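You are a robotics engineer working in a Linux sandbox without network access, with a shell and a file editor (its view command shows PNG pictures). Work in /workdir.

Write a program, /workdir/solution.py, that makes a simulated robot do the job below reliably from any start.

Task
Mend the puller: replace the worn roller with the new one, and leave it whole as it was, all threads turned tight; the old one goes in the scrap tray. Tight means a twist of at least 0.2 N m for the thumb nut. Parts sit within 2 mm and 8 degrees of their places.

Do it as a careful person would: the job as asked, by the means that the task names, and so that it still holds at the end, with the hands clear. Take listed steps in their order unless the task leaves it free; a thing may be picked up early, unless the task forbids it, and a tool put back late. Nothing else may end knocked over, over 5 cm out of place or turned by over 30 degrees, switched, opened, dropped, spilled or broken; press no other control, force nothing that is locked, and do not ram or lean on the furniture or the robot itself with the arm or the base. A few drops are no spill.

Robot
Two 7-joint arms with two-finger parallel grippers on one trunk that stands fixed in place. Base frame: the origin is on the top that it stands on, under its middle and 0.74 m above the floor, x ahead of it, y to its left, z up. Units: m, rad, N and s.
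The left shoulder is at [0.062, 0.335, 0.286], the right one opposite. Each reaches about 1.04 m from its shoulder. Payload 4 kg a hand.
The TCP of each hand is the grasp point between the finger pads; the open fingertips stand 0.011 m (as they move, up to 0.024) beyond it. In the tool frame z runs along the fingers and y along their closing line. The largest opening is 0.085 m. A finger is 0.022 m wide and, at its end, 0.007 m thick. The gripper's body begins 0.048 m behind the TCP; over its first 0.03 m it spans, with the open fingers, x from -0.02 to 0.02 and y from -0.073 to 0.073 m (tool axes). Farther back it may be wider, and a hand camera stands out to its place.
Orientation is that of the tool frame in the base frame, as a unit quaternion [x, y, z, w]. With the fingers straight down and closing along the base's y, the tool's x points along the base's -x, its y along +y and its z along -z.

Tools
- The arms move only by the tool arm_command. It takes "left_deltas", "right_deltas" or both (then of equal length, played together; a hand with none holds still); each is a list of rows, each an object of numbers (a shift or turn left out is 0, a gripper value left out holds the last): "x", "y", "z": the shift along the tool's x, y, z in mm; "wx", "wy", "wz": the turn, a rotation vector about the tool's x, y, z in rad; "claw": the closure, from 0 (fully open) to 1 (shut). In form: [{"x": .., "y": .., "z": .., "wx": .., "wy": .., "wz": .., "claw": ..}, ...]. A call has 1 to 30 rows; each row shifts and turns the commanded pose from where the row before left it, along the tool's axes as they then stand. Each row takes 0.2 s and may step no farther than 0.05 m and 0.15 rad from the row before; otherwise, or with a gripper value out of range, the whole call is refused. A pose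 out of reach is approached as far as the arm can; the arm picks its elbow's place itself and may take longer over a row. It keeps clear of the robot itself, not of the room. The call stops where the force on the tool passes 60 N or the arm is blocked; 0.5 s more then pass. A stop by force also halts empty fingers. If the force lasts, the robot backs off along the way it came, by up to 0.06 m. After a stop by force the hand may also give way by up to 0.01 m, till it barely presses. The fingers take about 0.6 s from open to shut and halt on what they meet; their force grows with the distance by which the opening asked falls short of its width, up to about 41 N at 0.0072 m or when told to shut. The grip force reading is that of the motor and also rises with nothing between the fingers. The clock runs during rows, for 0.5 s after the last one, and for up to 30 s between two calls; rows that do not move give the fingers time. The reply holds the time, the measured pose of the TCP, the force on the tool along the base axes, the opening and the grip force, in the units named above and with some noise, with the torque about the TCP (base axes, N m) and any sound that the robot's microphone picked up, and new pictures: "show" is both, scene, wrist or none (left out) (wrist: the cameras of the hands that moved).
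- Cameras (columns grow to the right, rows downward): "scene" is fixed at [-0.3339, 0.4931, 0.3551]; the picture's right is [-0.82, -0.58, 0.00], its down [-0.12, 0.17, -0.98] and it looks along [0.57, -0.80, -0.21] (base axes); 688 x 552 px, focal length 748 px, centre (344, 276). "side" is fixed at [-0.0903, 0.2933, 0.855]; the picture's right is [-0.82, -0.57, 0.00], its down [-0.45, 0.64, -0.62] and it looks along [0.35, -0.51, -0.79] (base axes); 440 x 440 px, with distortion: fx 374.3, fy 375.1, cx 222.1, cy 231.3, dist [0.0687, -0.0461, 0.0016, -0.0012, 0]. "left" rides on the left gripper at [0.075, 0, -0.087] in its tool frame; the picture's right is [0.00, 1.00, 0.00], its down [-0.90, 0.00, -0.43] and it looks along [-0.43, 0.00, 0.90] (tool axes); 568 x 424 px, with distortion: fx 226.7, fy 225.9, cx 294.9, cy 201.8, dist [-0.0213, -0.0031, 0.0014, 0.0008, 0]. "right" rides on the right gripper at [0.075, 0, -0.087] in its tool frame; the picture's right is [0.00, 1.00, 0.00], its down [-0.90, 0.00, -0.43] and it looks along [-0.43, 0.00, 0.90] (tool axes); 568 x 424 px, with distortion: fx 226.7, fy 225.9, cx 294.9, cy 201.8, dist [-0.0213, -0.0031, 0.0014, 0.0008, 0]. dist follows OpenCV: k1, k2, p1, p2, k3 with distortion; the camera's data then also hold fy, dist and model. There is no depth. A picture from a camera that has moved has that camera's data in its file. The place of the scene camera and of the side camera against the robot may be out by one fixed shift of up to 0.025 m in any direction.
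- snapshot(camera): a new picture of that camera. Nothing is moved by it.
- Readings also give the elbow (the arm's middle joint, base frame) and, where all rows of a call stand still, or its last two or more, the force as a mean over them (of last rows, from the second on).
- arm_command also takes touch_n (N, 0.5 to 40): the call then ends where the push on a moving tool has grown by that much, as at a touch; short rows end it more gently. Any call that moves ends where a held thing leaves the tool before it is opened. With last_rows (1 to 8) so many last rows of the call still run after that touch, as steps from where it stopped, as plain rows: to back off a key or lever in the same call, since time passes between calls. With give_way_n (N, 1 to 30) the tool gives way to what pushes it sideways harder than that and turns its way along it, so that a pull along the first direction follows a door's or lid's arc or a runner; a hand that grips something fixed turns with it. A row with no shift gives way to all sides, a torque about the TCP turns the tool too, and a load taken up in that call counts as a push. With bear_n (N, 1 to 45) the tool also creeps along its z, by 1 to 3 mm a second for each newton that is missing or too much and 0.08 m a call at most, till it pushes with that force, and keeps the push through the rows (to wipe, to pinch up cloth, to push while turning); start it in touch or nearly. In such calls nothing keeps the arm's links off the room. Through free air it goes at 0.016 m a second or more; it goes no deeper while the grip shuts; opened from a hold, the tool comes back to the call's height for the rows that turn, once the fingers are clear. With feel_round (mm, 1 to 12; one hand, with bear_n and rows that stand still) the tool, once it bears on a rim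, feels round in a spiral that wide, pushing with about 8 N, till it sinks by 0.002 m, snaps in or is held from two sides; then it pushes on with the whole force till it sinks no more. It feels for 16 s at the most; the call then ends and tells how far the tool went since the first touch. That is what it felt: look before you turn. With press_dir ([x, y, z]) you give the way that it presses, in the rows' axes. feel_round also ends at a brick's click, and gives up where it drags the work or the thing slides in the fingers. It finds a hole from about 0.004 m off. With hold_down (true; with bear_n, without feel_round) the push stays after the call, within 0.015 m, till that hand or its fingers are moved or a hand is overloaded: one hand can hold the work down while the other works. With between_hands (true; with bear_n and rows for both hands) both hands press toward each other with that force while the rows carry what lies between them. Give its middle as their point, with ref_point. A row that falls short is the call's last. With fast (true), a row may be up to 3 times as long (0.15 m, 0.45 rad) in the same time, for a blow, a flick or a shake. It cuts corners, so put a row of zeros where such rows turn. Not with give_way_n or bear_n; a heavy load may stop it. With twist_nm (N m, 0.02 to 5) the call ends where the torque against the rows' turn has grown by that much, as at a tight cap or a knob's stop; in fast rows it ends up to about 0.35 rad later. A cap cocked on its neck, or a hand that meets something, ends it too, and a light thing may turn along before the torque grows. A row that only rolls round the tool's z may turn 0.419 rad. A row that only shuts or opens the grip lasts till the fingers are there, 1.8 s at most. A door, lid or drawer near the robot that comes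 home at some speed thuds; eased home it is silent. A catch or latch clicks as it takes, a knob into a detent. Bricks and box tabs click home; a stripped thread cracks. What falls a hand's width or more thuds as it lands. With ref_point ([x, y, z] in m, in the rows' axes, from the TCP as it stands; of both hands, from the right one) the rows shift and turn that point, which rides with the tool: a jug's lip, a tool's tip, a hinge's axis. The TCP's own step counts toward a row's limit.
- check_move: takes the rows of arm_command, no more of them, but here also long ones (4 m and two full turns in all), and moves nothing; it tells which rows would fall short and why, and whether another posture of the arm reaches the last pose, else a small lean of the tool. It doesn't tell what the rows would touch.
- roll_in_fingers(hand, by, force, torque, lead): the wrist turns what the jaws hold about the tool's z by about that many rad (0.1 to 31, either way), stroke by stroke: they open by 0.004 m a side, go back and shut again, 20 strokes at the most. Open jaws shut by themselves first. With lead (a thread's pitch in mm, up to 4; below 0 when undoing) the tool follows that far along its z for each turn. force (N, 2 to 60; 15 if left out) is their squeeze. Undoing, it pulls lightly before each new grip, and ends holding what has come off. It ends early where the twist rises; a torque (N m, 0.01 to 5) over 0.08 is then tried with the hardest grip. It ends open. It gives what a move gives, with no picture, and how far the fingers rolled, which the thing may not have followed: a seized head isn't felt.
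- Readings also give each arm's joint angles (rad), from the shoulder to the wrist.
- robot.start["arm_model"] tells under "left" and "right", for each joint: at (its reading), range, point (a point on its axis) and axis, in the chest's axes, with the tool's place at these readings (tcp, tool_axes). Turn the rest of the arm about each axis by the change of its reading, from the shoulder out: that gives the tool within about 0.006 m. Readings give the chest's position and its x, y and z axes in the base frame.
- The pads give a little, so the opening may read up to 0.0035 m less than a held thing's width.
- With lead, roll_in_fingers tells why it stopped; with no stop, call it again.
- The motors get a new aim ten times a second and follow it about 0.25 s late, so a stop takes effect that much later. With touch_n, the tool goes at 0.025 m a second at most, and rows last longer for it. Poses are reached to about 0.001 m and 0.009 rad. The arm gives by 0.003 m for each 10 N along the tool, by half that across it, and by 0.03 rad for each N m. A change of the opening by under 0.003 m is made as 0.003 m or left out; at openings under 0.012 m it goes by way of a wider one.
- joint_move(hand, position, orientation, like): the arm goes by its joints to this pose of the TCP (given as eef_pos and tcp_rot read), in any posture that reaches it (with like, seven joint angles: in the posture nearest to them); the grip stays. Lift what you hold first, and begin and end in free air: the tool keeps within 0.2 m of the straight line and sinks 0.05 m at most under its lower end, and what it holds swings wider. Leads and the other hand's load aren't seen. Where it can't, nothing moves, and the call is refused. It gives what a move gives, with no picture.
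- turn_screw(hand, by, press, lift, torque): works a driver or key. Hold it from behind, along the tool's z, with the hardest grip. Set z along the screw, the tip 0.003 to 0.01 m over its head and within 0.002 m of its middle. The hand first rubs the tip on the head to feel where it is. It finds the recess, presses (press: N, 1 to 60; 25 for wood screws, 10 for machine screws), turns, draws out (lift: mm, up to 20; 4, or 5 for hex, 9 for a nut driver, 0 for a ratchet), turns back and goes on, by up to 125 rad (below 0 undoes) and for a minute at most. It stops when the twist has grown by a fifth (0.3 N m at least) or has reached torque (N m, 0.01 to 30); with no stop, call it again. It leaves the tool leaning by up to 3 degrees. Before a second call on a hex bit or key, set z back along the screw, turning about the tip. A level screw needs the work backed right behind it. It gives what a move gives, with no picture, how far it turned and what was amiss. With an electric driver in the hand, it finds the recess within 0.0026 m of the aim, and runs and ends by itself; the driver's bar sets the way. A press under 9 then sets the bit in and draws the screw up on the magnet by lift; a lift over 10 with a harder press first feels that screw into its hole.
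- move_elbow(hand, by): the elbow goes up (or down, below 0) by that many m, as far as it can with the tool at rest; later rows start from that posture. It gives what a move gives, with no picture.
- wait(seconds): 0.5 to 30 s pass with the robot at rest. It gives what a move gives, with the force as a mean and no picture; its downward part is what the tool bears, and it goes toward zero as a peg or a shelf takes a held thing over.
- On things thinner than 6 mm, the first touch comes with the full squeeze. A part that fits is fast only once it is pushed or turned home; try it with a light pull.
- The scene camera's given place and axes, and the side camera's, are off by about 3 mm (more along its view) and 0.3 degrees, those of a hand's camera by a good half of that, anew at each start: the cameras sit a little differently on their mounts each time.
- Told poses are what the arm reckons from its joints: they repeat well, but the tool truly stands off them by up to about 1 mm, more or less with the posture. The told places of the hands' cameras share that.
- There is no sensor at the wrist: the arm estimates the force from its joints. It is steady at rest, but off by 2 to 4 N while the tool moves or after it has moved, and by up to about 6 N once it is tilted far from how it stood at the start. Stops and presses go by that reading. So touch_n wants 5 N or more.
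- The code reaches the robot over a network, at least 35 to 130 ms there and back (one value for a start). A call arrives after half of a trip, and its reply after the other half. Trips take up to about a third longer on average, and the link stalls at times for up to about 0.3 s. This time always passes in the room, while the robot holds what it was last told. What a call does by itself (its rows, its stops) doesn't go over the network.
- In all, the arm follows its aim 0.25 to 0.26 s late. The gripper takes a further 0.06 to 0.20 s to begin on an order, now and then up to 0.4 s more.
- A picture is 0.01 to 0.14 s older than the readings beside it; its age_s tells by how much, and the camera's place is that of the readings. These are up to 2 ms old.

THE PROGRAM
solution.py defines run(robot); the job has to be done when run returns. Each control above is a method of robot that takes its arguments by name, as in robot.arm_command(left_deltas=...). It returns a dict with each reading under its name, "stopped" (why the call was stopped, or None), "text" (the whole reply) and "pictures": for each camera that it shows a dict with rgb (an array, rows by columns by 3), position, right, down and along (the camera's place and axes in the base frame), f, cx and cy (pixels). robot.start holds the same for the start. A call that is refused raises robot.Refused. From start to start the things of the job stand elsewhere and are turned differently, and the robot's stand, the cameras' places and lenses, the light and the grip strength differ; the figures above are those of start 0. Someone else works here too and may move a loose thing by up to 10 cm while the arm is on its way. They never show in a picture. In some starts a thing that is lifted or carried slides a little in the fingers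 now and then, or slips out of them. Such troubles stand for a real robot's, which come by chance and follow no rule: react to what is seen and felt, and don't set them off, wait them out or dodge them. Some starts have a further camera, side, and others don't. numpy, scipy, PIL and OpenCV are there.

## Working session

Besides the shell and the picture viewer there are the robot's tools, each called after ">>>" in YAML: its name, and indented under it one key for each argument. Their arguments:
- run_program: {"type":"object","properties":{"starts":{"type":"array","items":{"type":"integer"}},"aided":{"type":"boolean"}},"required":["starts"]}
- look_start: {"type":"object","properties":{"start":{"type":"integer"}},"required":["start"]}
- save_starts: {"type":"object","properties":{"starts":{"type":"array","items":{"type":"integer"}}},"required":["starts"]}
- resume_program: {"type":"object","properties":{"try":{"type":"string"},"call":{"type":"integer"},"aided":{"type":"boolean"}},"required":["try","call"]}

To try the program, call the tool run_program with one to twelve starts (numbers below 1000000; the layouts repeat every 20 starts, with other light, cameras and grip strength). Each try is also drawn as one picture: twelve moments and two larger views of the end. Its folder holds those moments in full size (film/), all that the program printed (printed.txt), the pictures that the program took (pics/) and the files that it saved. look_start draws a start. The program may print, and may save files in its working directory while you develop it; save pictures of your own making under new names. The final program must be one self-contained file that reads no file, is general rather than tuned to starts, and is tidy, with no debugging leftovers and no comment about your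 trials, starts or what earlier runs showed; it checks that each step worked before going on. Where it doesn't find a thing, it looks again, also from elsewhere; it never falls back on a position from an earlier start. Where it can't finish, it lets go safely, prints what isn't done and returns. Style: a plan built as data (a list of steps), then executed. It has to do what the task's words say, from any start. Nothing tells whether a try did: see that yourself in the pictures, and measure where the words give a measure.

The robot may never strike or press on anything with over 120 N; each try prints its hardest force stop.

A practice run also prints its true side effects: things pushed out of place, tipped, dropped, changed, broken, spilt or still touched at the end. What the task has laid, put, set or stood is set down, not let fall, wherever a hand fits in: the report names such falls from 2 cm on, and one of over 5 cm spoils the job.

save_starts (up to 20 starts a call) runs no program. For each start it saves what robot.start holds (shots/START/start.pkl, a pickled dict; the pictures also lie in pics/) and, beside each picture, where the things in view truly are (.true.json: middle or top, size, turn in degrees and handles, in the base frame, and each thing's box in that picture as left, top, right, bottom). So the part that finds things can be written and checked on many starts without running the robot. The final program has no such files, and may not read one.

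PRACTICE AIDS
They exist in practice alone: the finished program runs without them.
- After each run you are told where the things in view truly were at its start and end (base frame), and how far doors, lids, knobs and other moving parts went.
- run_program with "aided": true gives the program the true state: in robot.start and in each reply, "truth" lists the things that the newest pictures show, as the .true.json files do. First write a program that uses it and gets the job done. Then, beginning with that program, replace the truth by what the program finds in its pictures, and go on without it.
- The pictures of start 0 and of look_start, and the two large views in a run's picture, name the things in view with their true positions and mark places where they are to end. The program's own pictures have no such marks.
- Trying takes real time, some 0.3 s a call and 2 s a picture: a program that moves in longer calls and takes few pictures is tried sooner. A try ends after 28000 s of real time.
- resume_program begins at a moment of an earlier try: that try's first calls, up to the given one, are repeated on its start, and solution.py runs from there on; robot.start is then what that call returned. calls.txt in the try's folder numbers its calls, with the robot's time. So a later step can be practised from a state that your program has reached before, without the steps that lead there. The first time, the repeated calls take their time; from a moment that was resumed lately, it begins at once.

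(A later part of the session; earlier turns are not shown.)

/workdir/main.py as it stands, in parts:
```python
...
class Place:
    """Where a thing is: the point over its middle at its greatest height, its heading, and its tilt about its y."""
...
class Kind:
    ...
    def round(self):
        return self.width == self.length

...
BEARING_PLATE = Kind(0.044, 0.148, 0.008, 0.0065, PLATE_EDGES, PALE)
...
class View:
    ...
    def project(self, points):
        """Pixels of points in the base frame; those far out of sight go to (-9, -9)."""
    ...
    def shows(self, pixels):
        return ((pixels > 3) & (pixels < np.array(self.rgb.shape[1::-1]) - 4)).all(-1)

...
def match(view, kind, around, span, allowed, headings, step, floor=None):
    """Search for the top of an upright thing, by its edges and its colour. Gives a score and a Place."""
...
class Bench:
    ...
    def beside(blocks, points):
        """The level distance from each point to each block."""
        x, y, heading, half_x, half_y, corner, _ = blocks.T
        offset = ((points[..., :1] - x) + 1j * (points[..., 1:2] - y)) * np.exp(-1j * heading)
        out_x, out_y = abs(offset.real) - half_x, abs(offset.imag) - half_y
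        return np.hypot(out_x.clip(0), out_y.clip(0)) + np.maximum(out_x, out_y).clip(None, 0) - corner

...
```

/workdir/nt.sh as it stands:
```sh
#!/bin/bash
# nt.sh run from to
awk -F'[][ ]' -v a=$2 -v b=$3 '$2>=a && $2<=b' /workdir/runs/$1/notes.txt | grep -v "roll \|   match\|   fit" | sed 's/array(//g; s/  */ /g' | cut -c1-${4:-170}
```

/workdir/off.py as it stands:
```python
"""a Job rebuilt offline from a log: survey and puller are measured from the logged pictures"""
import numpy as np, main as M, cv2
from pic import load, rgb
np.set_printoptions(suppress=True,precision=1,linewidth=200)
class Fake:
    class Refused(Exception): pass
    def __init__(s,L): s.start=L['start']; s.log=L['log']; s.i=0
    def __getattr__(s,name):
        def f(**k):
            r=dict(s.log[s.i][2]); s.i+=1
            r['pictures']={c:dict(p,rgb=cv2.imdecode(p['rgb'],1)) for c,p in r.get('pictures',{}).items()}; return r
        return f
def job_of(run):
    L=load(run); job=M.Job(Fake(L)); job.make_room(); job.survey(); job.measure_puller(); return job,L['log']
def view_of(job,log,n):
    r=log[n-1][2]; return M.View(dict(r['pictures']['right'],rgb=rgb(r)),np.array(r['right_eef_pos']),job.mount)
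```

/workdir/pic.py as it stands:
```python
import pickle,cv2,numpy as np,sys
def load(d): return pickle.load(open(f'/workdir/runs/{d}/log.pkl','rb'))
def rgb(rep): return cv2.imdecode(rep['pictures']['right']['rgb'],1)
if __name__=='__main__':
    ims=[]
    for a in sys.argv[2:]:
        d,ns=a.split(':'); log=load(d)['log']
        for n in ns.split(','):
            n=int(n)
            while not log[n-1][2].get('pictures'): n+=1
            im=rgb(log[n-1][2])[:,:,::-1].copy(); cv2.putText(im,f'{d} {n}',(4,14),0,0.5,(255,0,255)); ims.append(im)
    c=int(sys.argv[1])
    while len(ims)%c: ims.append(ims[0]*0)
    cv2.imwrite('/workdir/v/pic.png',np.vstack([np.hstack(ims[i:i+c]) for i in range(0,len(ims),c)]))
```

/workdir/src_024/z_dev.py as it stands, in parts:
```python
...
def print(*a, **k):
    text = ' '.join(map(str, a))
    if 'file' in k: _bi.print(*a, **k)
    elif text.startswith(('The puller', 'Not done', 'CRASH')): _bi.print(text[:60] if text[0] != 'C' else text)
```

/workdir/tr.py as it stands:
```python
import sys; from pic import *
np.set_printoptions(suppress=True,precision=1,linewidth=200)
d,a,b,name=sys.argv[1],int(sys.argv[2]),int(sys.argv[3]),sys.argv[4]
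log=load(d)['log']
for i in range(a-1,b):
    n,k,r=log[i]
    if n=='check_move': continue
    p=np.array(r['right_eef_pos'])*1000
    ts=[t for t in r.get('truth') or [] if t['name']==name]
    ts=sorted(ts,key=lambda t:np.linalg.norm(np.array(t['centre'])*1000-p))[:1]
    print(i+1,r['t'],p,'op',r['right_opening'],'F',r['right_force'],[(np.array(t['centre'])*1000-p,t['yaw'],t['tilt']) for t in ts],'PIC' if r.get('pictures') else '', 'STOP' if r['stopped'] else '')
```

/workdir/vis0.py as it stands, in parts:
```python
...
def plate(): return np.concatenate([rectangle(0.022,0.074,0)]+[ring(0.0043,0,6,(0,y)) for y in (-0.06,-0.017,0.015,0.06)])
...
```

```bash
cd /workdir && python3 - <<'E'
from pic import load
import numpy as np
L=load('024_start254')['log']; last=None
for i,(n,k,r) in enumerate(L,1):
    if i<555: continue
    for t in r.get('truth') or []:
        if t['name']=='large gear':
            c=(tuple(t['centre']),t['tilt'])
            if c!=last: print(i,r['t'],c,t['yaw']); last=c
E
./nt.sh 024_start254 700 770 200 | grep -v "best" | head -30; echo; ./nt.sh 024_start248 905 945 200;  echo; ./nt.sh 024_start258 452 520 180 | grep -v "best\|locate"
```

```text
555 914.2 ((0.124, 0.135, 0.005), 0) 60.0
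558 918.2 ((0.124, 0.135, 0.02), 0) 60.0
559 919.6 ((0.124, 0.135, 0.11), 0) 60.0
560 921.5 ((0.218, 0.054, 0.058), 0) 61.0
566 929.5 ((0.217, 0.054, 0.057), 30) 64.0
567 931.1 ((0.225, 0.056, 0.058), 0) 64.0
568 932.5 ((0.222, 0.056, 0.058), 0) 63.0
569 934.3 ((0.222, 0.055, 0.058), 0) 63.0
640 1033.7 ((0.367, 0.183, 0.013), 0) 63.0
[701 t1126] sightings large gear []
[704 t1133] sightings large gear [[248. , 3. , 25.5])]
[707 t1136] sightings large gear [[247. , 10. , 25.5])]
[707 t1136] TROUBLE the large gear is nowhere to be seen
[708 t1138] STEP take_off large gear
[719 t1153] sightings large gear [[244.2, 3.4, 25.5])]
[723 t1160] sightings large gear [[238.2, 8.4, 25.5])]
[726 t1166] posture None []
[730 t1181] sightings large gear [[241.2, 14.4, 25.5])]
[734 t1187] sightings large gear [[244.2, -0.6, 25.5]), [322.2, 9.4, 25.5])]
[738 t1196] sightings large gear []
[742 t1201] sightings large gear [[248.2, 1.4, 25.5])]
[745 t1204] sightings large gear []
[749 t1210] sightings large gear [[240. , 16. , 25.5])]
[752 t1214] sightings large gear [[243. , 7. , 25.5])]
[755 t1217] sightings large gear [[243. , -2. , 25.5])]
[759 t1222] sightings large gear [[243. , 3. , 25.5])]
[763 t1226] sightings large gear [[339. , 73. , 25.5])]
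[767 t1232] sightings large gear []

[916 t1497] TROUBLE the arm fell short
[918 t1500] STEP screw_tight left thumb nut
[923 t1508] STOP stopped in row 5 (right hand): the torque grew by the amount asked; the commanded pose is now the measured one [290. 85.6 101.6]
[939 t1527] tighten True [-0.06, -0.08, -0.06, 0.19, 0.08, -0.01, -0.18, 0.17, 0.45, 0.42, 0.55, 0.29, 0.35]
[941 t1530] STEP screw_tight right thumb nut

[464 t789] TROUBLE the small gear does not go on
[465 t790] STEP put_on small gear
[469 t796] push [152. 153.1 24.5] off [0.2 0.2 1. ] F [0.2, -0.6, 4.1]
[480 t806] hold small gear [-0.8 0. 15.4] lean 0 op 0.0269 grip 42.9
[507 t838] TROUBLE the small gear does not go on
[508 t839] STEP put_on small gear
[512 t846] push [377. 179.8 24.4] off [0.1 0.1 0.8] F [-0.5, -0.5, 0.3]
```

```bash
cd /workdir && ./nt.sh 024_start254 558 700 200 | grep -v "best\|sightings" | head -30; python3 tr.py 024_start254 628 642 "large gear" | cut -c1-160; python3 pic.py 3 024_start254:575,600,620,641,660,675; echo;  python3 tr.py 024_start248 895 919 "thumb nut" | cut -c1-160; ./nt.sh 024_start258 190 262 200 | grep -v "best\|sightings"
```

```text
[561 t923] SLIP large gear [240.2 40.4 130.1] op 0.0
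[561 t923] TROUBLE slip
[563 t924] STEP put_on large gear
[597 t971] locate large gear False [187.8 47.6 10. ] 
[625 t1008] TROUBLE the large gear is nowhere to be seen
[626 t1010] STEP reserve_room bearing plate
[627 t1010] STEP take_off bearing plate
[632 t1021] hold bearing plate [ 0.2 0. 15.5] lean 0 op 0.0442 grip 42.6
[637 t1030] push [386. 151.8 22.5] off [0.1 0.2 1.3] F [-0.4, -1.7, 0.6]
[640 t1034] locate bearing plate True [386.5 153.2 8. ] truth [386. 154. 4.] yaw -90.0 tilt 0
[640 t1034] STEP take_off large gear
[659 t1062] posture None []
628 1011.9 [ 140.4 -124.4  330. ] op 0.0576 F [0.7, 0.5, -1.0] []  
629 1014.3 [239.7  23.9 330.3] op 0.0576 F [0.6, -1.2, -1.0] []  
630 1016.8 [240.4  24.6 126.9] op 0.0576 F [0.4, -0.1, 0.7] []  
631 1019.8 [240.3  24.2  68.7] op 0.0576 F [0.0, -1.5, -0.2] []  
632 1021.3 [240.   24.2  68.5] op 0.0442 F [1.0, -0.8, 0.0] []  
633 1023.8 [239.9  24.7 124.8] op 0.0442 F [-0.6, -0.2, -1.8] []  
635 1026.9 [385.9 151.5 124. ] op 0.0442 F [0.2, -0.4, -2.0] []  
636 1027.9 [386.5 152.1  58.5] op 0.0442 F [0.6, 0.5, -0.6] []  
637 1030.5 [386.1 152.   23.8] op 0.0442 F [-0.4, -1.7, 0.6] []  
638 1031.7 [385.8 151.9  22.5] op 0.0582 F [-0.1, -0.9, 0.0] []  
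639 1032.9 [386.4 152.   77.5] op 0.0582 F [0.7, -0.4, 0.0] []  
640 1033.7 [386.2 152.   76.8] op 0.0582 F [0.6, -0.5, 0.1] [(array([-19.2,  31. , -63.8]), 63.0, 0)] PIC 
641 1035.1 [386.2 151.9  76.7] op 0.0506 F [0.5, -0.4, 0.0] [(array([-19.2,  31.1, -63.7]), 63.0, 0)]  
642 1036.1 [386.6 152.2 128.2] op 0.0506 F [0.0, -0.8, -0.9] [(array([ -19.6,   30.8, -115.2]), 63.0, 0)]  

895 1412.2 [289.6  85.5 106.9] op 0.0363 F [0.9, -2.1, -0.7] [(array([  0.4,  -0.5, -17.9]), 51.0, 0)]  
896 1416.3 [290.   84.9 106.6] op 0.026 F [1.6, -1.2, 0.5] [(array([  0. ,   0.1, -18.6]), -133.0, 0)]  
897 1420.1 [289.5  85.4 107.2] op 0.0361 F [2.1, -0.8, -1.1] [(array([  0.5,  -0.4, -19.2]), -133.0, 0)]  
898 1424.4 [290.   84.6 106.2] op 0.0255 F [1.2, -1.5, 1.4] [(array([  0. ,   0.4, -18.2]), 46.0, 0)]  
899 1428.4 [289.4  85.9 105.9] op 0.0356 F [2.1, -0.5, 0.5] [(array([  0.6,  -0.9, -17.9]), 46.0, 0)]  
900 1432.7 [289.6  85.  104.9] op 0.0255 F [1.9, -5.8, -0.6] [(array([  0.4,   0. , -17.9]), -135.0, 0)]  
901 1437.5 [290.3  85.  105.5] op 0.0356 F [1.7, -1.8, 0.7] [(array([ -0.3,   0. , -18.5]), -135.0, 0)]  
902 1441.8 [290.2  84.8 105.2] op 0.0255 F [4.2, -3.6, -1.4] [(array([ -0.2,   0.2, -19.2]), 45.0, 0)]  
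903 1445.7 [289.7  85.4 105.1] op 0.0356 F [3.0, -0.8, -1.0] [(array([  0.3,  -0.4, -19.1]), 45.0, 0)]  
904 1450.0 [290.1  85.1 104.3] op 0.0255 F [3.4, -1.2, 0.1] [(array([ -0.1,  -0.1, -18.3]), -136.0, 0)]  
905 1453.9 [290.3  85.3 104.3] op 0.0356 F [2.1, -1.3, -0.4] [(array([ -0.3,  -0.3, -18.3]), -136.0, 0)]  
906 1458.3 [289.5  84.9 104. ] op 0.0255 F [0.8, -5.3, -1.0] [(array([  0.5,   0.1, -19. ]), 44.0, 0)]  
907 1462.5 [289.2  85.3 104.2] op 0.0356 F [1.6, -1.2, 1.3] [(array([  0.8,  -0.3, -19.2]), 44.0, 0)]  
908 1466.8 [289.9  84.9 102.7] op 0.0255 F [1.2, -2.6, 0.7] [(array([  0.1,   0.1, -18.7]), -136.0, 0)]  
909 1470.9 [289.8  85.4 102.7] op 0.0356 F [0.7, -0.9, -0.3] [(array([  0.2,  -0.4, -18.7]), -136.0, 0)]  
910 1475.0 [289.8  84.9 102. ] op 0.0255 F [1.1, -1.0, -0.3] [(array([  0.2,   0.1, -18. ]), 44.0, 0)]  
911 1479.2 [289.6  85.5 102.4] op 0.0356 F [1.3, -0.8, 0.3] [(array([  0.4,  -0.5, -18.4]), 44.0, 0)]  
912 1483.5 [289.9  84.7 102. ] op 0.0255 F [1.1, -2.5, -1.0] [(array([  0.1,   0.3, -19. ]), -136.0, 0)]  
913 1487.5 [290.   85.5 102.4] op 0.0356 F [1.5, -0.6, -0.4] [(array([  0. ,  -0.5, -19.4]), -136.0, 0)]  
914 1492.5 [289.6  84.9 101.2] op 0.0255 F [0.5, -2.9, 0.9] [(array([  0.4,   0.1, -18.2]), 44.0, 0)]  
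915 1496.3 [289.7  85.  101.3] op 0.0356 F [-0.8, -1.0, -0.8] [(array([  0.3,   0. , -18.3]), 44.0, 0)]  
916 1497.1 [289.8  85.  101.4] op 0.0356 F [-0.9, -1.0, -0.8] [(array([  0.2,   0. , -18.4]), 44.0, 0)]  
917 1498.1 [289.8  85.  101.3] op 0.0455 F [-0.9, -1.0, -0.8] [(array([  0.2,   0. , -18.3]), 44.0, 0)]  
918 1499.5 [289.5  85.1 139.9] op 0.0455 F [1.1, -1.6, -1.1] [(array([  0.5,  -0.1, -56.9]), 44.0, 0)]  
919 1500.5 [289.7  85.  139.7] op 0.0396 F [1.2, -1.6, -1.1] [(array([  0.3,   0. , -56.7]), 44.0, 0)]  
[191 t418] TEXT heard: thud
[192 t419] SLIP small gear [152.4 152.6 60.8] op 0.0
[192 t419] TROUBLE slip
[194 t422] STEP take_off small gear
[205 t434] posture ([148.8, 162.9, 26. ]), [100.7, 90. ])) [('small gear', [0.149, 0.163, 0.013], -169.0, 90)]
[211 t449] hold small gear [ 0.2 -5. 12.1] lean 0 op 0.0101 grip 43.2
[219 t464] push [296. -73.2 23.9] off [-0. -0.8 1.3] F [0.1, -0.7, 1.3]
[235 t483] posture ([392.2, -28.8, 10. ]), [0., 0.])) [('thumb nut', [0.393, -0.029, 0.008], 54.0, 0)]
[242 t504] locate small gear True [394.9 -28.9 10. ] truth [296. -73. 13.] yaw -90.0 tilt 90
[244 t505] locate small gear True [396.2 -28.8 10. ] truth [296. -73. 13.] yaw -90.0 tilt 90
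[246 t508] hold small gear [-1.6 0. 14.9] lean 0 op 0.0269 grip 43.0
[252 t516] STOP stopped in row 5 (right hand): the force on the tool changed by as much as was asked; the commanded pose now lies on the row's line, as far along as t [296.8 -71.1 50.6]
[252 t516] push [296. -71.4 23.9] off [ 0.8 0.3 26.7] F [0.4, -1.0, 1.7]
[252 t516] TROUBLE something is in the way of the small gear
[253 t518] STEP take_off small gear
[257 t524] push [188. -62.4 23.9] off [0.3 0.2 1.3] F [1.2, -1.6, 3.8]
[260 t528] locate small gear True [188.6 -62.7 10. ] truth [296. -74. 13.] yaw -90.0 tilt 90
[260 t528] STEP take_off large gear
```

View /workdir/v/pic.png

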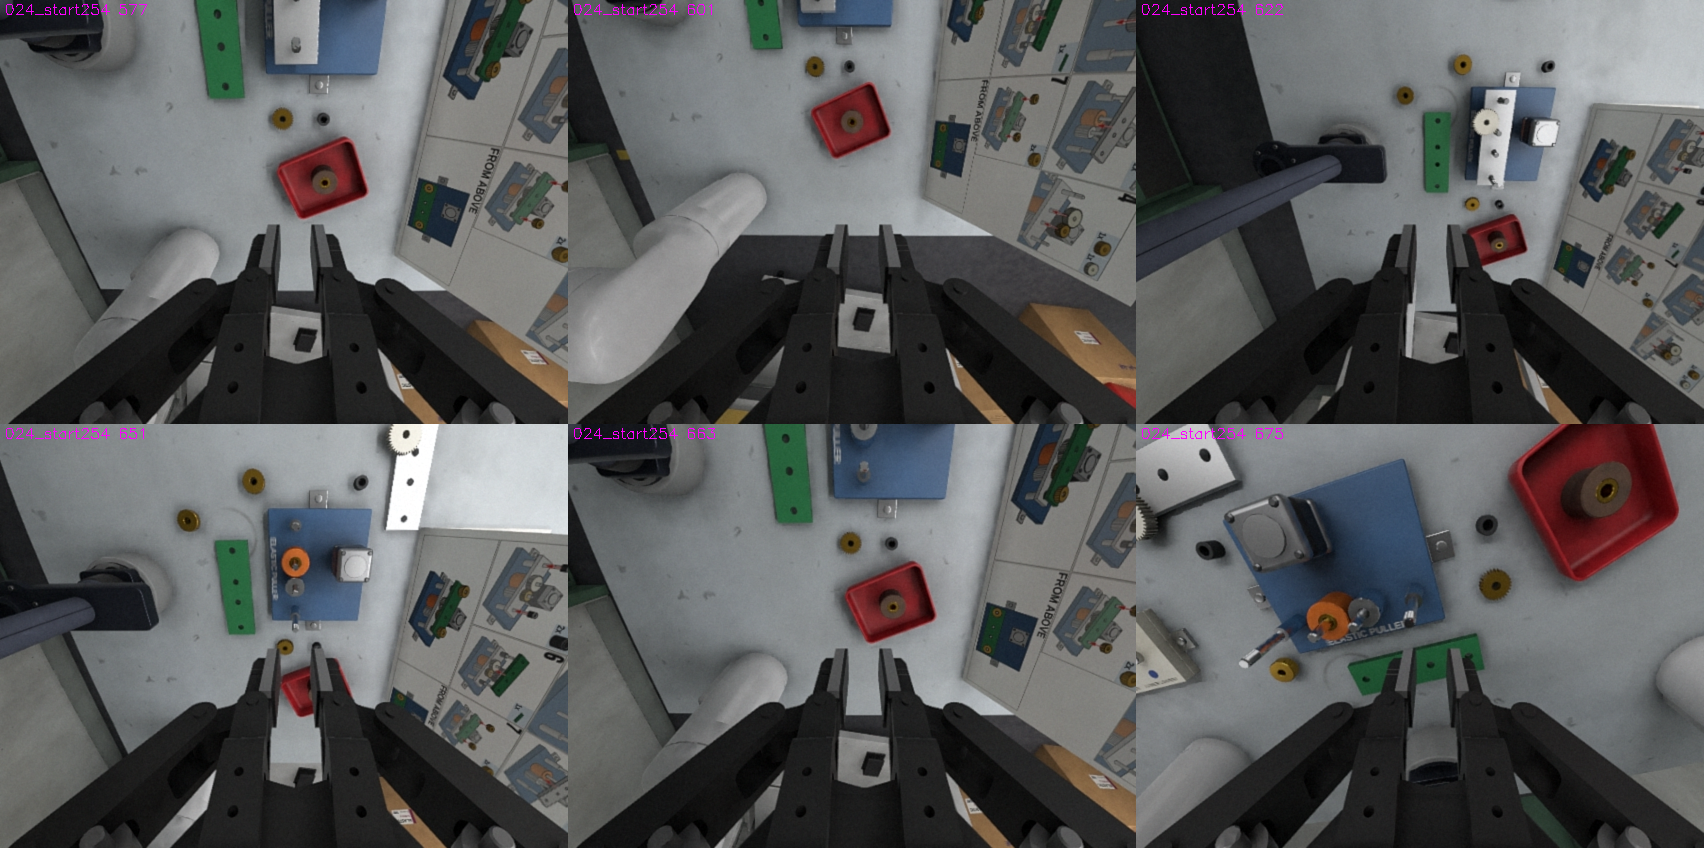

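```bash
cd /workdir && ./nt.sh 024_start258 97 130 200 | grep -v "best"; ./nt.sh 024_start258 219 244 200; python3 - <<'E'
from pic import load
import numpy as np
from scipy.spatial.transform import Rotation as R
np.set_printoptions(suppress=True,precision=1,linewidth=200)
for run,a,b in (('024_start248',884,918),):
    L=load(run)['log']
    for i in list(range(a,a+3))+list(range(b-7,b)):
        n,k,r=L[i-1]
        if n=='check_move': continue
        rows=k['right_deltas']; s={a:round(sum(x.get(a,0) for x in rows),3) for a in ('x','y','z','wx','wy','wz')}
        print(i,len(rows),list(s.values()),np.array(r['right_eef_pos'])*1000,R.from_quat(r['right_tcp_rot']).as_euler('ZYX',degrees=True),r['right_joint angles'])
E
python3 pic.py 3 024_start258:224,228,232,235
```

```text
[97 t277] SLIP left thumb nut [227.7 48.6 126.8] op 0.0
[97 t277] TROUBLE slip
[99 t279] STEP take_off left thumb nut
[103 t283] sightings left thumb nut [[233.7, 105.6, 85.2])]
[107 t287] sightings left thumb nut [[233.7, 105.6, 85.2])]
[110 t290] posture ([233.5, 105.9, 90. ]), [0., 0.])) [('large gear', [0.24, 0.09, 0.058], -90.0, 0), ('thumb nut', [0.233, 0.106, 0.083], 110.0, 0), ('worn roller', [0.24, 0.09, 0.029], -90.0, 0)]
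[115 t312] locate left thumb nut True [233.6 105.5 90. ] truth [233. 106. 83.] yaw 110.0 tilt 0
[117 t314] locate left thumb nut True [233.5 105.4 90. ] truth [233. 106. 83.] yaw 110.0 tilt 0
[119 t316] hold left thumb nut [-0.6 0. 12.2] lean 0 op 0.0269 grip 42.9
[124 t324] push [242. -54.4 26.2] off [0.2 0.1 1.1] F [0.3, -1.3, 3.5]
[127 t327] locate left thumb nut True [242.8 -54.6 15. ] truth [243. -54. 8.] yaw 110.0 tilt 0
[127 t327] STEP take_off gear cover
[219 t464] push [296. -73.2 23.9] off [-0. -0.8 1.3] F [0.1, -0.7, 1.3]
[222 t466] best [296. -98. 220.] [-90. 0.] of 735
[225 t469] sightings small gear [[395., -29., 9.]), [296., -73., 9.])]
[226 t469] best [388.5 -53.1 149. ] [-105. 0.] of 355
[229 t473] sightings small gear [[393., -31., 9.])]
[230 t473] best [375.3 -13.3 114. ] [-225. 0.] of 227
[235 t483] posture ([392.2, -28.8, 10. ]), [0., 0.])) [('thumb nut', [0.393, -0.029, 0.008], 54.0, 0)]
[237 t492] best [392.2 -28.8 25.6] [0. 0.] of 42
[242 t504] locate small gear True [394.9 -28.9 10. ] truth [296. -73. 13.] yaw -90.0 tilt 90
[244 t505] locate small gear True [396.2 -28.8 10. ] truth [296. -73. 13.] yaw -90.0 tilt 90
884 1 [0, 0, 0, 0, 0, 0] [289.1 -34.4 108.3] [ 90.   0. 180.] [1.504, 0.546, 0.833, 2.056, 2.566, -0.784, -1.89]
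885 3 [0.0, 0.0, -55.0, 0.0, 0.0, 0.0] [290.  -34.4 163.7] [ 90.2  -0.1 179.9] [1.593, 0.445, 0.935, 1.984, 2.693, -0.929, -1.998]
886 1 [0, 0, 0, 0, 0, 0] [289.9 -34.5 163.4] [  90.2    0.  -180. ] [1.593, 0.447, 0.935, 1.984, 2.693, -0.929, -1.998]
911 9 [0, 0, 0, 0, 0, np.float64(-3.144)] [289.6  85.5 102.4] [-171.1   -0.1  179.9] [1.531, 0.716, 0.744, 1.721, 2.557, -0.939, -0.393]
912 10 [0, 0, 0.6, 0, 0, 3.144] [289.9  84.7 102. ] [   8.6    0.1 -179.6] [1.81, 1.241, 1.632, 1.737, 1.902, -1.576, -3.054]
913 9 [0, 0, 0, 0, 0, np.float64(-3.144)] [290.   85.5 102.4] [-171.3   -0.3  180. ] [1.513, 0.712, 0.721, 1.717, 2.573, -0.935, -0.41]
914 10 [0, 0, 0.6, 0, 0, 3.144] [289.6  84.9 101.2] [   8.4   -0.  -179.8] [1.812, 1.257, 1.649, 1.737, 1.89, -1.593, -3.053]
915 9 [0, 0, 0, 0, 0, np.float64(-3.144)] [289.7  85.  101.3] [-170.9   -0.2  179.8] [1.541, 0.724, 0.768, 1.724, 2.532, -0.948, -0.37]
916 1 [0.0, 0.0, 0.0, 0.0, 0.0, 0.0] [289.8  85.  101.4] [-171.3   -0.2  179.8] [1.543, 0.726, 0.77, 1.724, 2.531, -0.948, -0.375]
917 1 [0, 0, 0, 0, 0, 0] [289.8  85.  101.3] [-171.3   -0.2  179.9] [1.543, 0.726, 0.77, 1.724, 2.531, -0.948, -0.375]
```

View /workdir/v/pic.png

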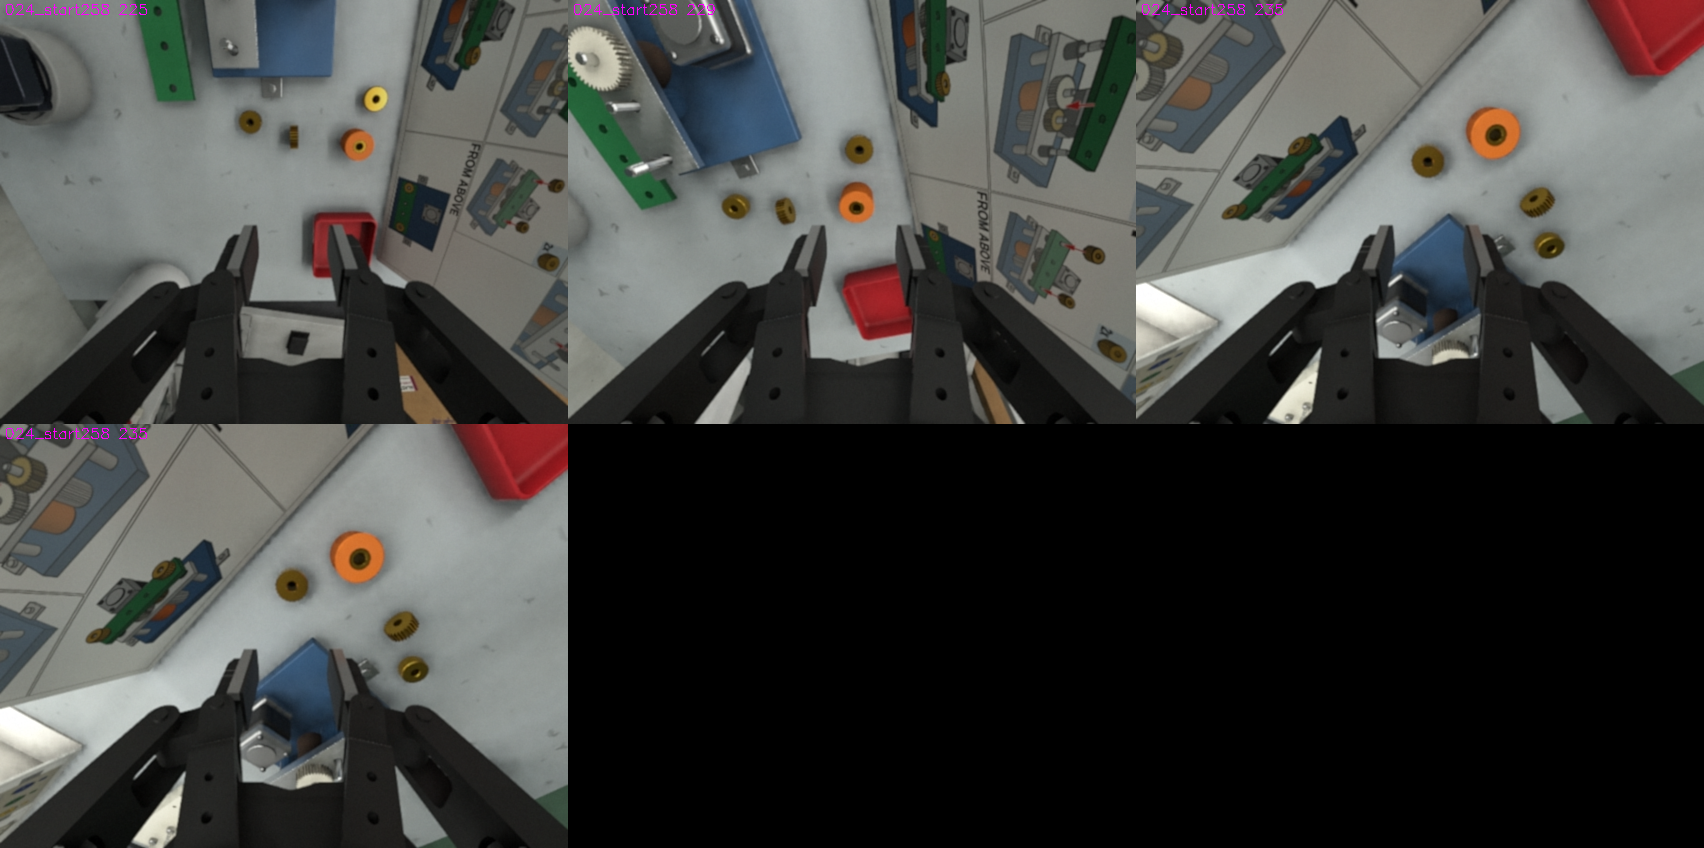

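```bash
cd /workdir && python3 - <<'E'
from pic import load
import numpy as np,glob,os
np.set_printoptions(suppress=True,precision=2,linewidth=200)
for d in sorted(glob.glob('runs/02[0234]_*')):
    n=os.path.basename(d); L=load(n)['log']
    R=[(i+1,r) for i,(_,_,r) in enumerate(L) if 'right_joint angles' in r and i>5]
    q=np.array([r['right_joint angles'] for _,r in R]); e=np.array([r['right_elbow'] for _,r in R])
    odd=(q[:,5]<0)|(abs(q[:,4])>1.6)|(abs(q[:,2])>2.2)
    if odd.any() or e[:,2].min()<0.5:
        k=odd.argmax(); print(n,'odd',odd.sum(),'of',len(q),'first',R[k][0],np.array(R[k][1]['right_eef_pos']),q[k],'elbow min',e[e[:,2].argmin()])
E
```

```text
020_start120 odd 115 of 732 first 714 [0.35 0.24 0.24] [-1.77 -0.85 -2.25  0.98 -0.77  1.44  0.92] elbow min [0.02 0.08 0.39]
020_start121 odd 0 of 622 first 7 [ 0.24 -0.02  0.33] [ 0.79  0.13 -0.29  1.65  0.04  1.36  0.48] elbow min [ 0.4  -0.18  0.48]
020_start122 odd 0 of 638 first 7 [ 0.24 -0.02  0.33] [ 0.77  0.13 -0.3   1.65  0.04  1.37  0.48] elbow min [ 0.44 -0.16  0.35]
020_start124 odd 0 of 542 first 7 [ 0.24 -0.02  0.33] [ 0.72  0.14 -0.37  1.64  0.05  1.37  0.48] elbow min [ 0.36 -0.09  0.46]
020_start126 odd 313 of 629 first 323 [0.14 0.01 0.33] [-1.39 -0.14 -2.59  1.66 -0.07  1.37  0.38] elbow min [ 0.33 -0.07  0.47]
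020_start127 odd 144 of 747 first 226 [0.21 0.12 0.03] [-1.4  -0.96 -2.22  1.74 -0.93  0.95  1.15] elbow min [-0.31 -0.5   0.19]
020_start129 odd 31 of 624 first 549 [0.14 0.01 0.33] [-1.43 -0.13 -2.64  1.66 -0.06  1.37  0.36] elbow min [ 0.37 -0.1   0.46]
020_start131 odd 6 of 445 first 135 [ 0.17 -0.09  0.02] [-0.59 -1.1  -2.26  2.44 -0.21  0.14 -1.7 ] elbow min [ 0.42 -0.55  0.3 ]
020_start133 odd 454 of 700 first 263 [0.14 0.01 0.33] [-1.36 -0.14 -2.55  1.65 -0.08  1.37  0.39] elbow min [ 0.38 -0.14  0.47]
020_start135 odd 15 of 793 first 236 [0.02 0.22 0.06] [ 0.6   1.27 -1.18  1.96  1.65  0.33 -0.29] elbow min [ 0.45 -0.18  0.31]
020_start136 odd 221 of 1095 first 159 [0.22 0.23 0.14] [ 0.96  0.61 -0.22  2.07  0.72 -0.31 -0.3 ] elbow min [ 0.35 -0.05  0.41]
020_start138 odd 50 of 678 first 237 [ 0.4  -0.25  0.07] [ 0.04  0.43 -0.09  2.47  0.94 -0.12 -0.54] elbow min [ 0.37 -0.11  0.46]
022_start200 odd 0 of 586 first 7 [ 0.24 -0.02  0.33] [ 0.76  0.13 -0.32  1.65  0.04  1.36  0.48] elbow min [ 0.36 -0.12  0.49]
022_start202 odd 0 of 501 first 7 [ 0.24 -0.02  0.33] [ 0.78  0.13 -0.3   1.65  0.04  1.37  0.48] elbow min [ 0.4  -0.15  0.46]
022_start209 odd 0 of 483 first 7 [ 0.24 -0.02  0.33] [ 0.76  0.13 -0.32  1.65  0.04  1.36  0.49] elbow min [ 0.35 -0.09  0.47]
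022_start211 odd 0 of 486 first 7 [ 0.24 -0.02  0.33] [ 0.77  0.13 -0.32  1.65  0.05  1.36  0.48] elbow min [ 0.4  -0.54  0.42]
022_start212 odd 0 of 500 first 7 [ 0.24 -0.02  0.33] [ 0.73  0.13 -0.36  1.65  0.05  1.36  0.48] elbow min [ 0.38 -0.11  0.45]
022_start213 odd 0 of 524 first 7 [ 0.24 -0.02  0.33] [ 0.78  0.14 -0.3   1.64  0.04  1.37  0.48] elbow min [ 0.36 -0.08  0.45]
022_start215 odd 0 of 479 first 7 [ 0.24 -0.02  0.33] [ 0.76  0.14 -0.33  1.64  0.04  1.37  0.48] elbow min [ 0.36 -0.06  0.39]
022_start216 odd 0 of 497 first 7 [ 0.24 -0.02  0.33] [ 0.77  0.14 -0.32  1.65  0.04  1.37  0.48] elbow min [ 0.38 -0.1   0.42]
022_start217 odd 0 of 465 first 7 [ 0.24 -0.02  0.33] [ 0.76  0.13 -0.32  1.65  0.04  1.36  0.49] elbow min [ 0.38 -0.15  0.49]
022_start220 odd 0 of 513 first 7 [ 0.24 -0.02  0.33] [ 0.8   0.13 -0.28  1.65  0.04  1.37  0.48] elbow min [ 0.34 -0.08  0.48]
022_start231 odd 0 of 483 first 7 [ 0.24 -0.02  0.33] [ 0.76  0.13 -0.32  1.65  0.05  1.36  0.48] elbow min [ 0.39 -0.57  0.39]
022_start235 odd 0 of 241 first 7 [ 0.24 -0.02  0.33] [ 0.76  0.14 -0.32  1.65  0.04  1.37  0.48] elbow min [ 0.36 -0.05  0.38]
023_start222 odd 0 of 475 first 7 [ 0.24 -0.02  0.33] [ 0.81  0.13 -0.27  1.65  0.04  1.37  0.48] elbow min [ 0.38 -0.15  0.49]
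023_start227 odd 0 of 495 first 7 [ 0.24 -0.02  0.33] [ 0.79  0.14 -0.29  1.64  0.04  1.37  0.48] elbow min [ 0.38 -0.14  0.48]
023_start229 odd 0 of 396 first 7 [ 0.24 -0.02  0.33] [ 0.78  0.13 -0.3   1.65  0.04  1.36  0.48] elbow min [ 0.35 -0.06  0.44]
023_start235 odd 0 of 483 first 7 [ 0.24 -0.02  0.33] [ 0.76  0.14 -0.32  1.64  0.04  1.37  0.48] elbow min [ 0.36 -0.06  0.39]
023_start236 odd 0 of 507 first 7 [ 0.24 -0.02  0.33] [ 0.76  0.13 -0.33  1.65  0.04  1.36  0.48] elbow min [ 0.4  -0.1   0.39]
023_start240 odd 0 of 243 first 7 [ 0.24 -0.02  0.33] [ 0.81  0.13 -0.27  1.65  0.03  1.36  0.5 ] elbow min [ 0.38 -0.13  0.48]
024_start240 odd 0 of 604 first 7 [ 0.24 -0.02  0.33] [ 0.81  0.13 -0.27  1.65  0.03  1.36  0.5 ] elbow min [ 0.31 -0.04  0.47]
024_start241 odd 337 of 777 first 95 [ 0.22 -0.08  0.03] [ 0.81  0.56 -0.07  2.48  1.17 -0.08 -0.47] elbow min [ 0.41 -0.18  0.46]
024_start243 odd 527 of 914 first 375 [0.13 0.15 0.11] [-1.29 -0.73 -2.3   2.42 -2.32  0.95  2.45] elbow min [0.08 0.05 0.47]
024_start244 odd 0 of 777 first 7 [ 0.24 -0.02  0.33] [ 0.72  0.14 -0.37  1.65  0.05  1.36  0.47] elbow min [ 0.43 -0.53  0.35]
024_start246 odd 0 of 465 first 7 [ 0.24 -0.02  0.33] [ 0.74  0.14 -0.34  1.65  0.04  1.37  0.48] elbow min [ 0.34 -0.07  0.47]
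024_start248 odd 581 of 830 first 296 [0.24 0.18 0.05] [ 1.88  0.81  0.67  2.09  0.54 -0.17 -1.26] elbow min [0.04 0.09 0.27]
024_start251 odd 2 of 615 first 289 [ 0.16 -0.21  0.22] [-0.46  0.81 -2.25  2.37  0.61  1.4   0.27] elbow min [ 0.36 -0.06  0.41]
024_start252 odd 0 of 576 first 7 [ 0.24 -0.02  0.33] [ 0.73  0.13 -0.35  1.65  0.04  1.36  0.48] elbow min [ 0.37 -0.11  0.46]
024_start254 odd 472 of 1262 first 188 [ 0.14 -0.12  0.33] [-0.86  0.31 -2.31  1.95  0.23  1.41  0.06] elbow min [-0.03  0.04  0.47]
024_start255 odd 3 of 642 first 372 [0.24 0.26 0.06] [ 1.04  0.78 -0.17  1.85  1.27 -0.14 -0.85] elbow min [ 0.35 -0.04  0.39]
024_start256 odd 83 of 803 first 81 [ 0.21 -0.04  0.03] [-0.01  0.94 -0.75  2.4   0.86 -0.04  0.73] elbow min [ 0.37 -0.06  0.37]
024_start258 odd 3 of 869 first 626 [ 0.28 -0.07  0.03] [ 0.76  1.05 -0.94  2.45  1.71  1.39  0.04] elbow min [ 0.37 -0.09  0.43]
```

```bash
cd /workdir && cat > t_gp.py <<'E'
from off import *
import sys
def scan(run,lo,hi,every=1):
    job,log=job_of(run); out=[]; plate=gear=None
    for n in range(1,hi):
        r=log[n-1][2]
        for t in r.get('truth') or []:
            if t['name']=='bearing plate': plate=t
            if t['name']=='large gear': gear=t
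        if n<lo or not r.get('pictures') or plate is None or plate['tilt']>2 or r['right_eef_pos'][2]<0.1: continue
        v=view_of(job,log,n); c=np.array(plate['centre'])+[0,0,0.004]
        if not v.shows(v.project(c[None]))[0] or np.linalg.norm(c-v.tcp)<0.03: continue
        block=np.array([M.BEARING_PLATE.block(M.Place(c,np.radians(plate['yaw']+90)))])
        s,p=M.match(v,M.LARGE_GEAR,c+[0,0,0.01],0.08,lambda q:job.bench.beside(block,q)[...,0]<0.002,[0.0],0.0012)
        if p is None: continue
        hit=gear and np.linalg.norm(p.top[:2]-gear['centre'][:2])<0.006
        out.append((n,round(s,2),'HIT' if hit else '',round(v.tcp[2],2)))
    return out
print(scan('024_start254',560,720))
for run in ('024_start248','024_start241','024_start258','024_start244','024_start256','024_start255'):
    o=scan(run,150,640); f=sorted([x for x in o if not x[2]],key=lambda x:-x[1]); print(run,len(o),f[:4])
E
python3 t_gp.py
```

```text
[(573, 0.85, 'HIT', np.float64(0.25)), (585, 0.63, 'HIT', np.float64(0.2)), (589, 0.68, 'HIT', np.float64(0.13)), (593, 0.91, 'HIT', np.float64(0.2)), (597, 0.64, 'HIT', np.float64(0.12)), (604, 0.86, 'HIT', np.float64(0.33)), (607, 0.76, 'HIT', np.float64(0.33)), (611, 0.9, 'HIT', np.float64(0.33)), (622, 0.54, 'HIT', np.float64(0.33)), (625, 0.32, '', np.float64(0.33)), (651, 0.56, 'HIT', np.float64(0.26)), (655, 0.81, 'HIT', np.float64(0.13)), (667, 0.67, 'HIT', np.float64(0.27)), (671, 0.4, '', np.float64(0.2)), (675, 0.4, '', np.float64(0.13)), (679, 0.41, '', np.float64(0.2)), (689, 0.63, 'HIT', np.float64(0.33)), (693, 0.78, 'HIT', np.float64(0.33)), (704, 0.66, 'HIT', np.float64(0.33)), (719, 0.66, 'HIT', np.float64(0.25))]
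024_start248 31 [(284, 0.43, '', np.float64(0.22)), (540, 0.43, '', np.float64(0.11)), (549, 0.43, '', np.float64(0.12)), (337, 0.42, '', np.float64(0.22))]
024_start241 18 [(283, 0.43, '', np.float64(0.13)), (550, 0.43, '', np.float64(0.22)), (553, 0.41, '', np.float64(0.12)), (636, 0.39, '', np.float64(0.11))]
024_start258 29 [(319, 0.43, '', np.float64(0.11)), (323, 0.43, '', np.float64(0.11)), (363, 0.43, '', np.float64(0.22)), (367, 0.43, '', np.float64(0.12))]
024_start244 16 [(263, 0.47, '', np.float64(0.22)), (218, 0.44, '', np.float64(0.22)), (352, 0.43, '', np.float64(0.1)), (385, 0.43, '', np.float64(0.11))]
024_start256 19 [(570, 0.49, '', np.float64(0.22)), (593, 0.46, '', np.float64(0.12)), (510, 0.45, '', np.float64(0.12)), (506, 0.44, '', np.float64(0.22))]
024_start255 16 [(358, 0.47, '', np.float64(0.1)), (336, 0.46, '', np.float64(0.22)), (354, 0.44, '', np.float64(0.22)), (340, 0.41, '', np.float64(0.12))]
```

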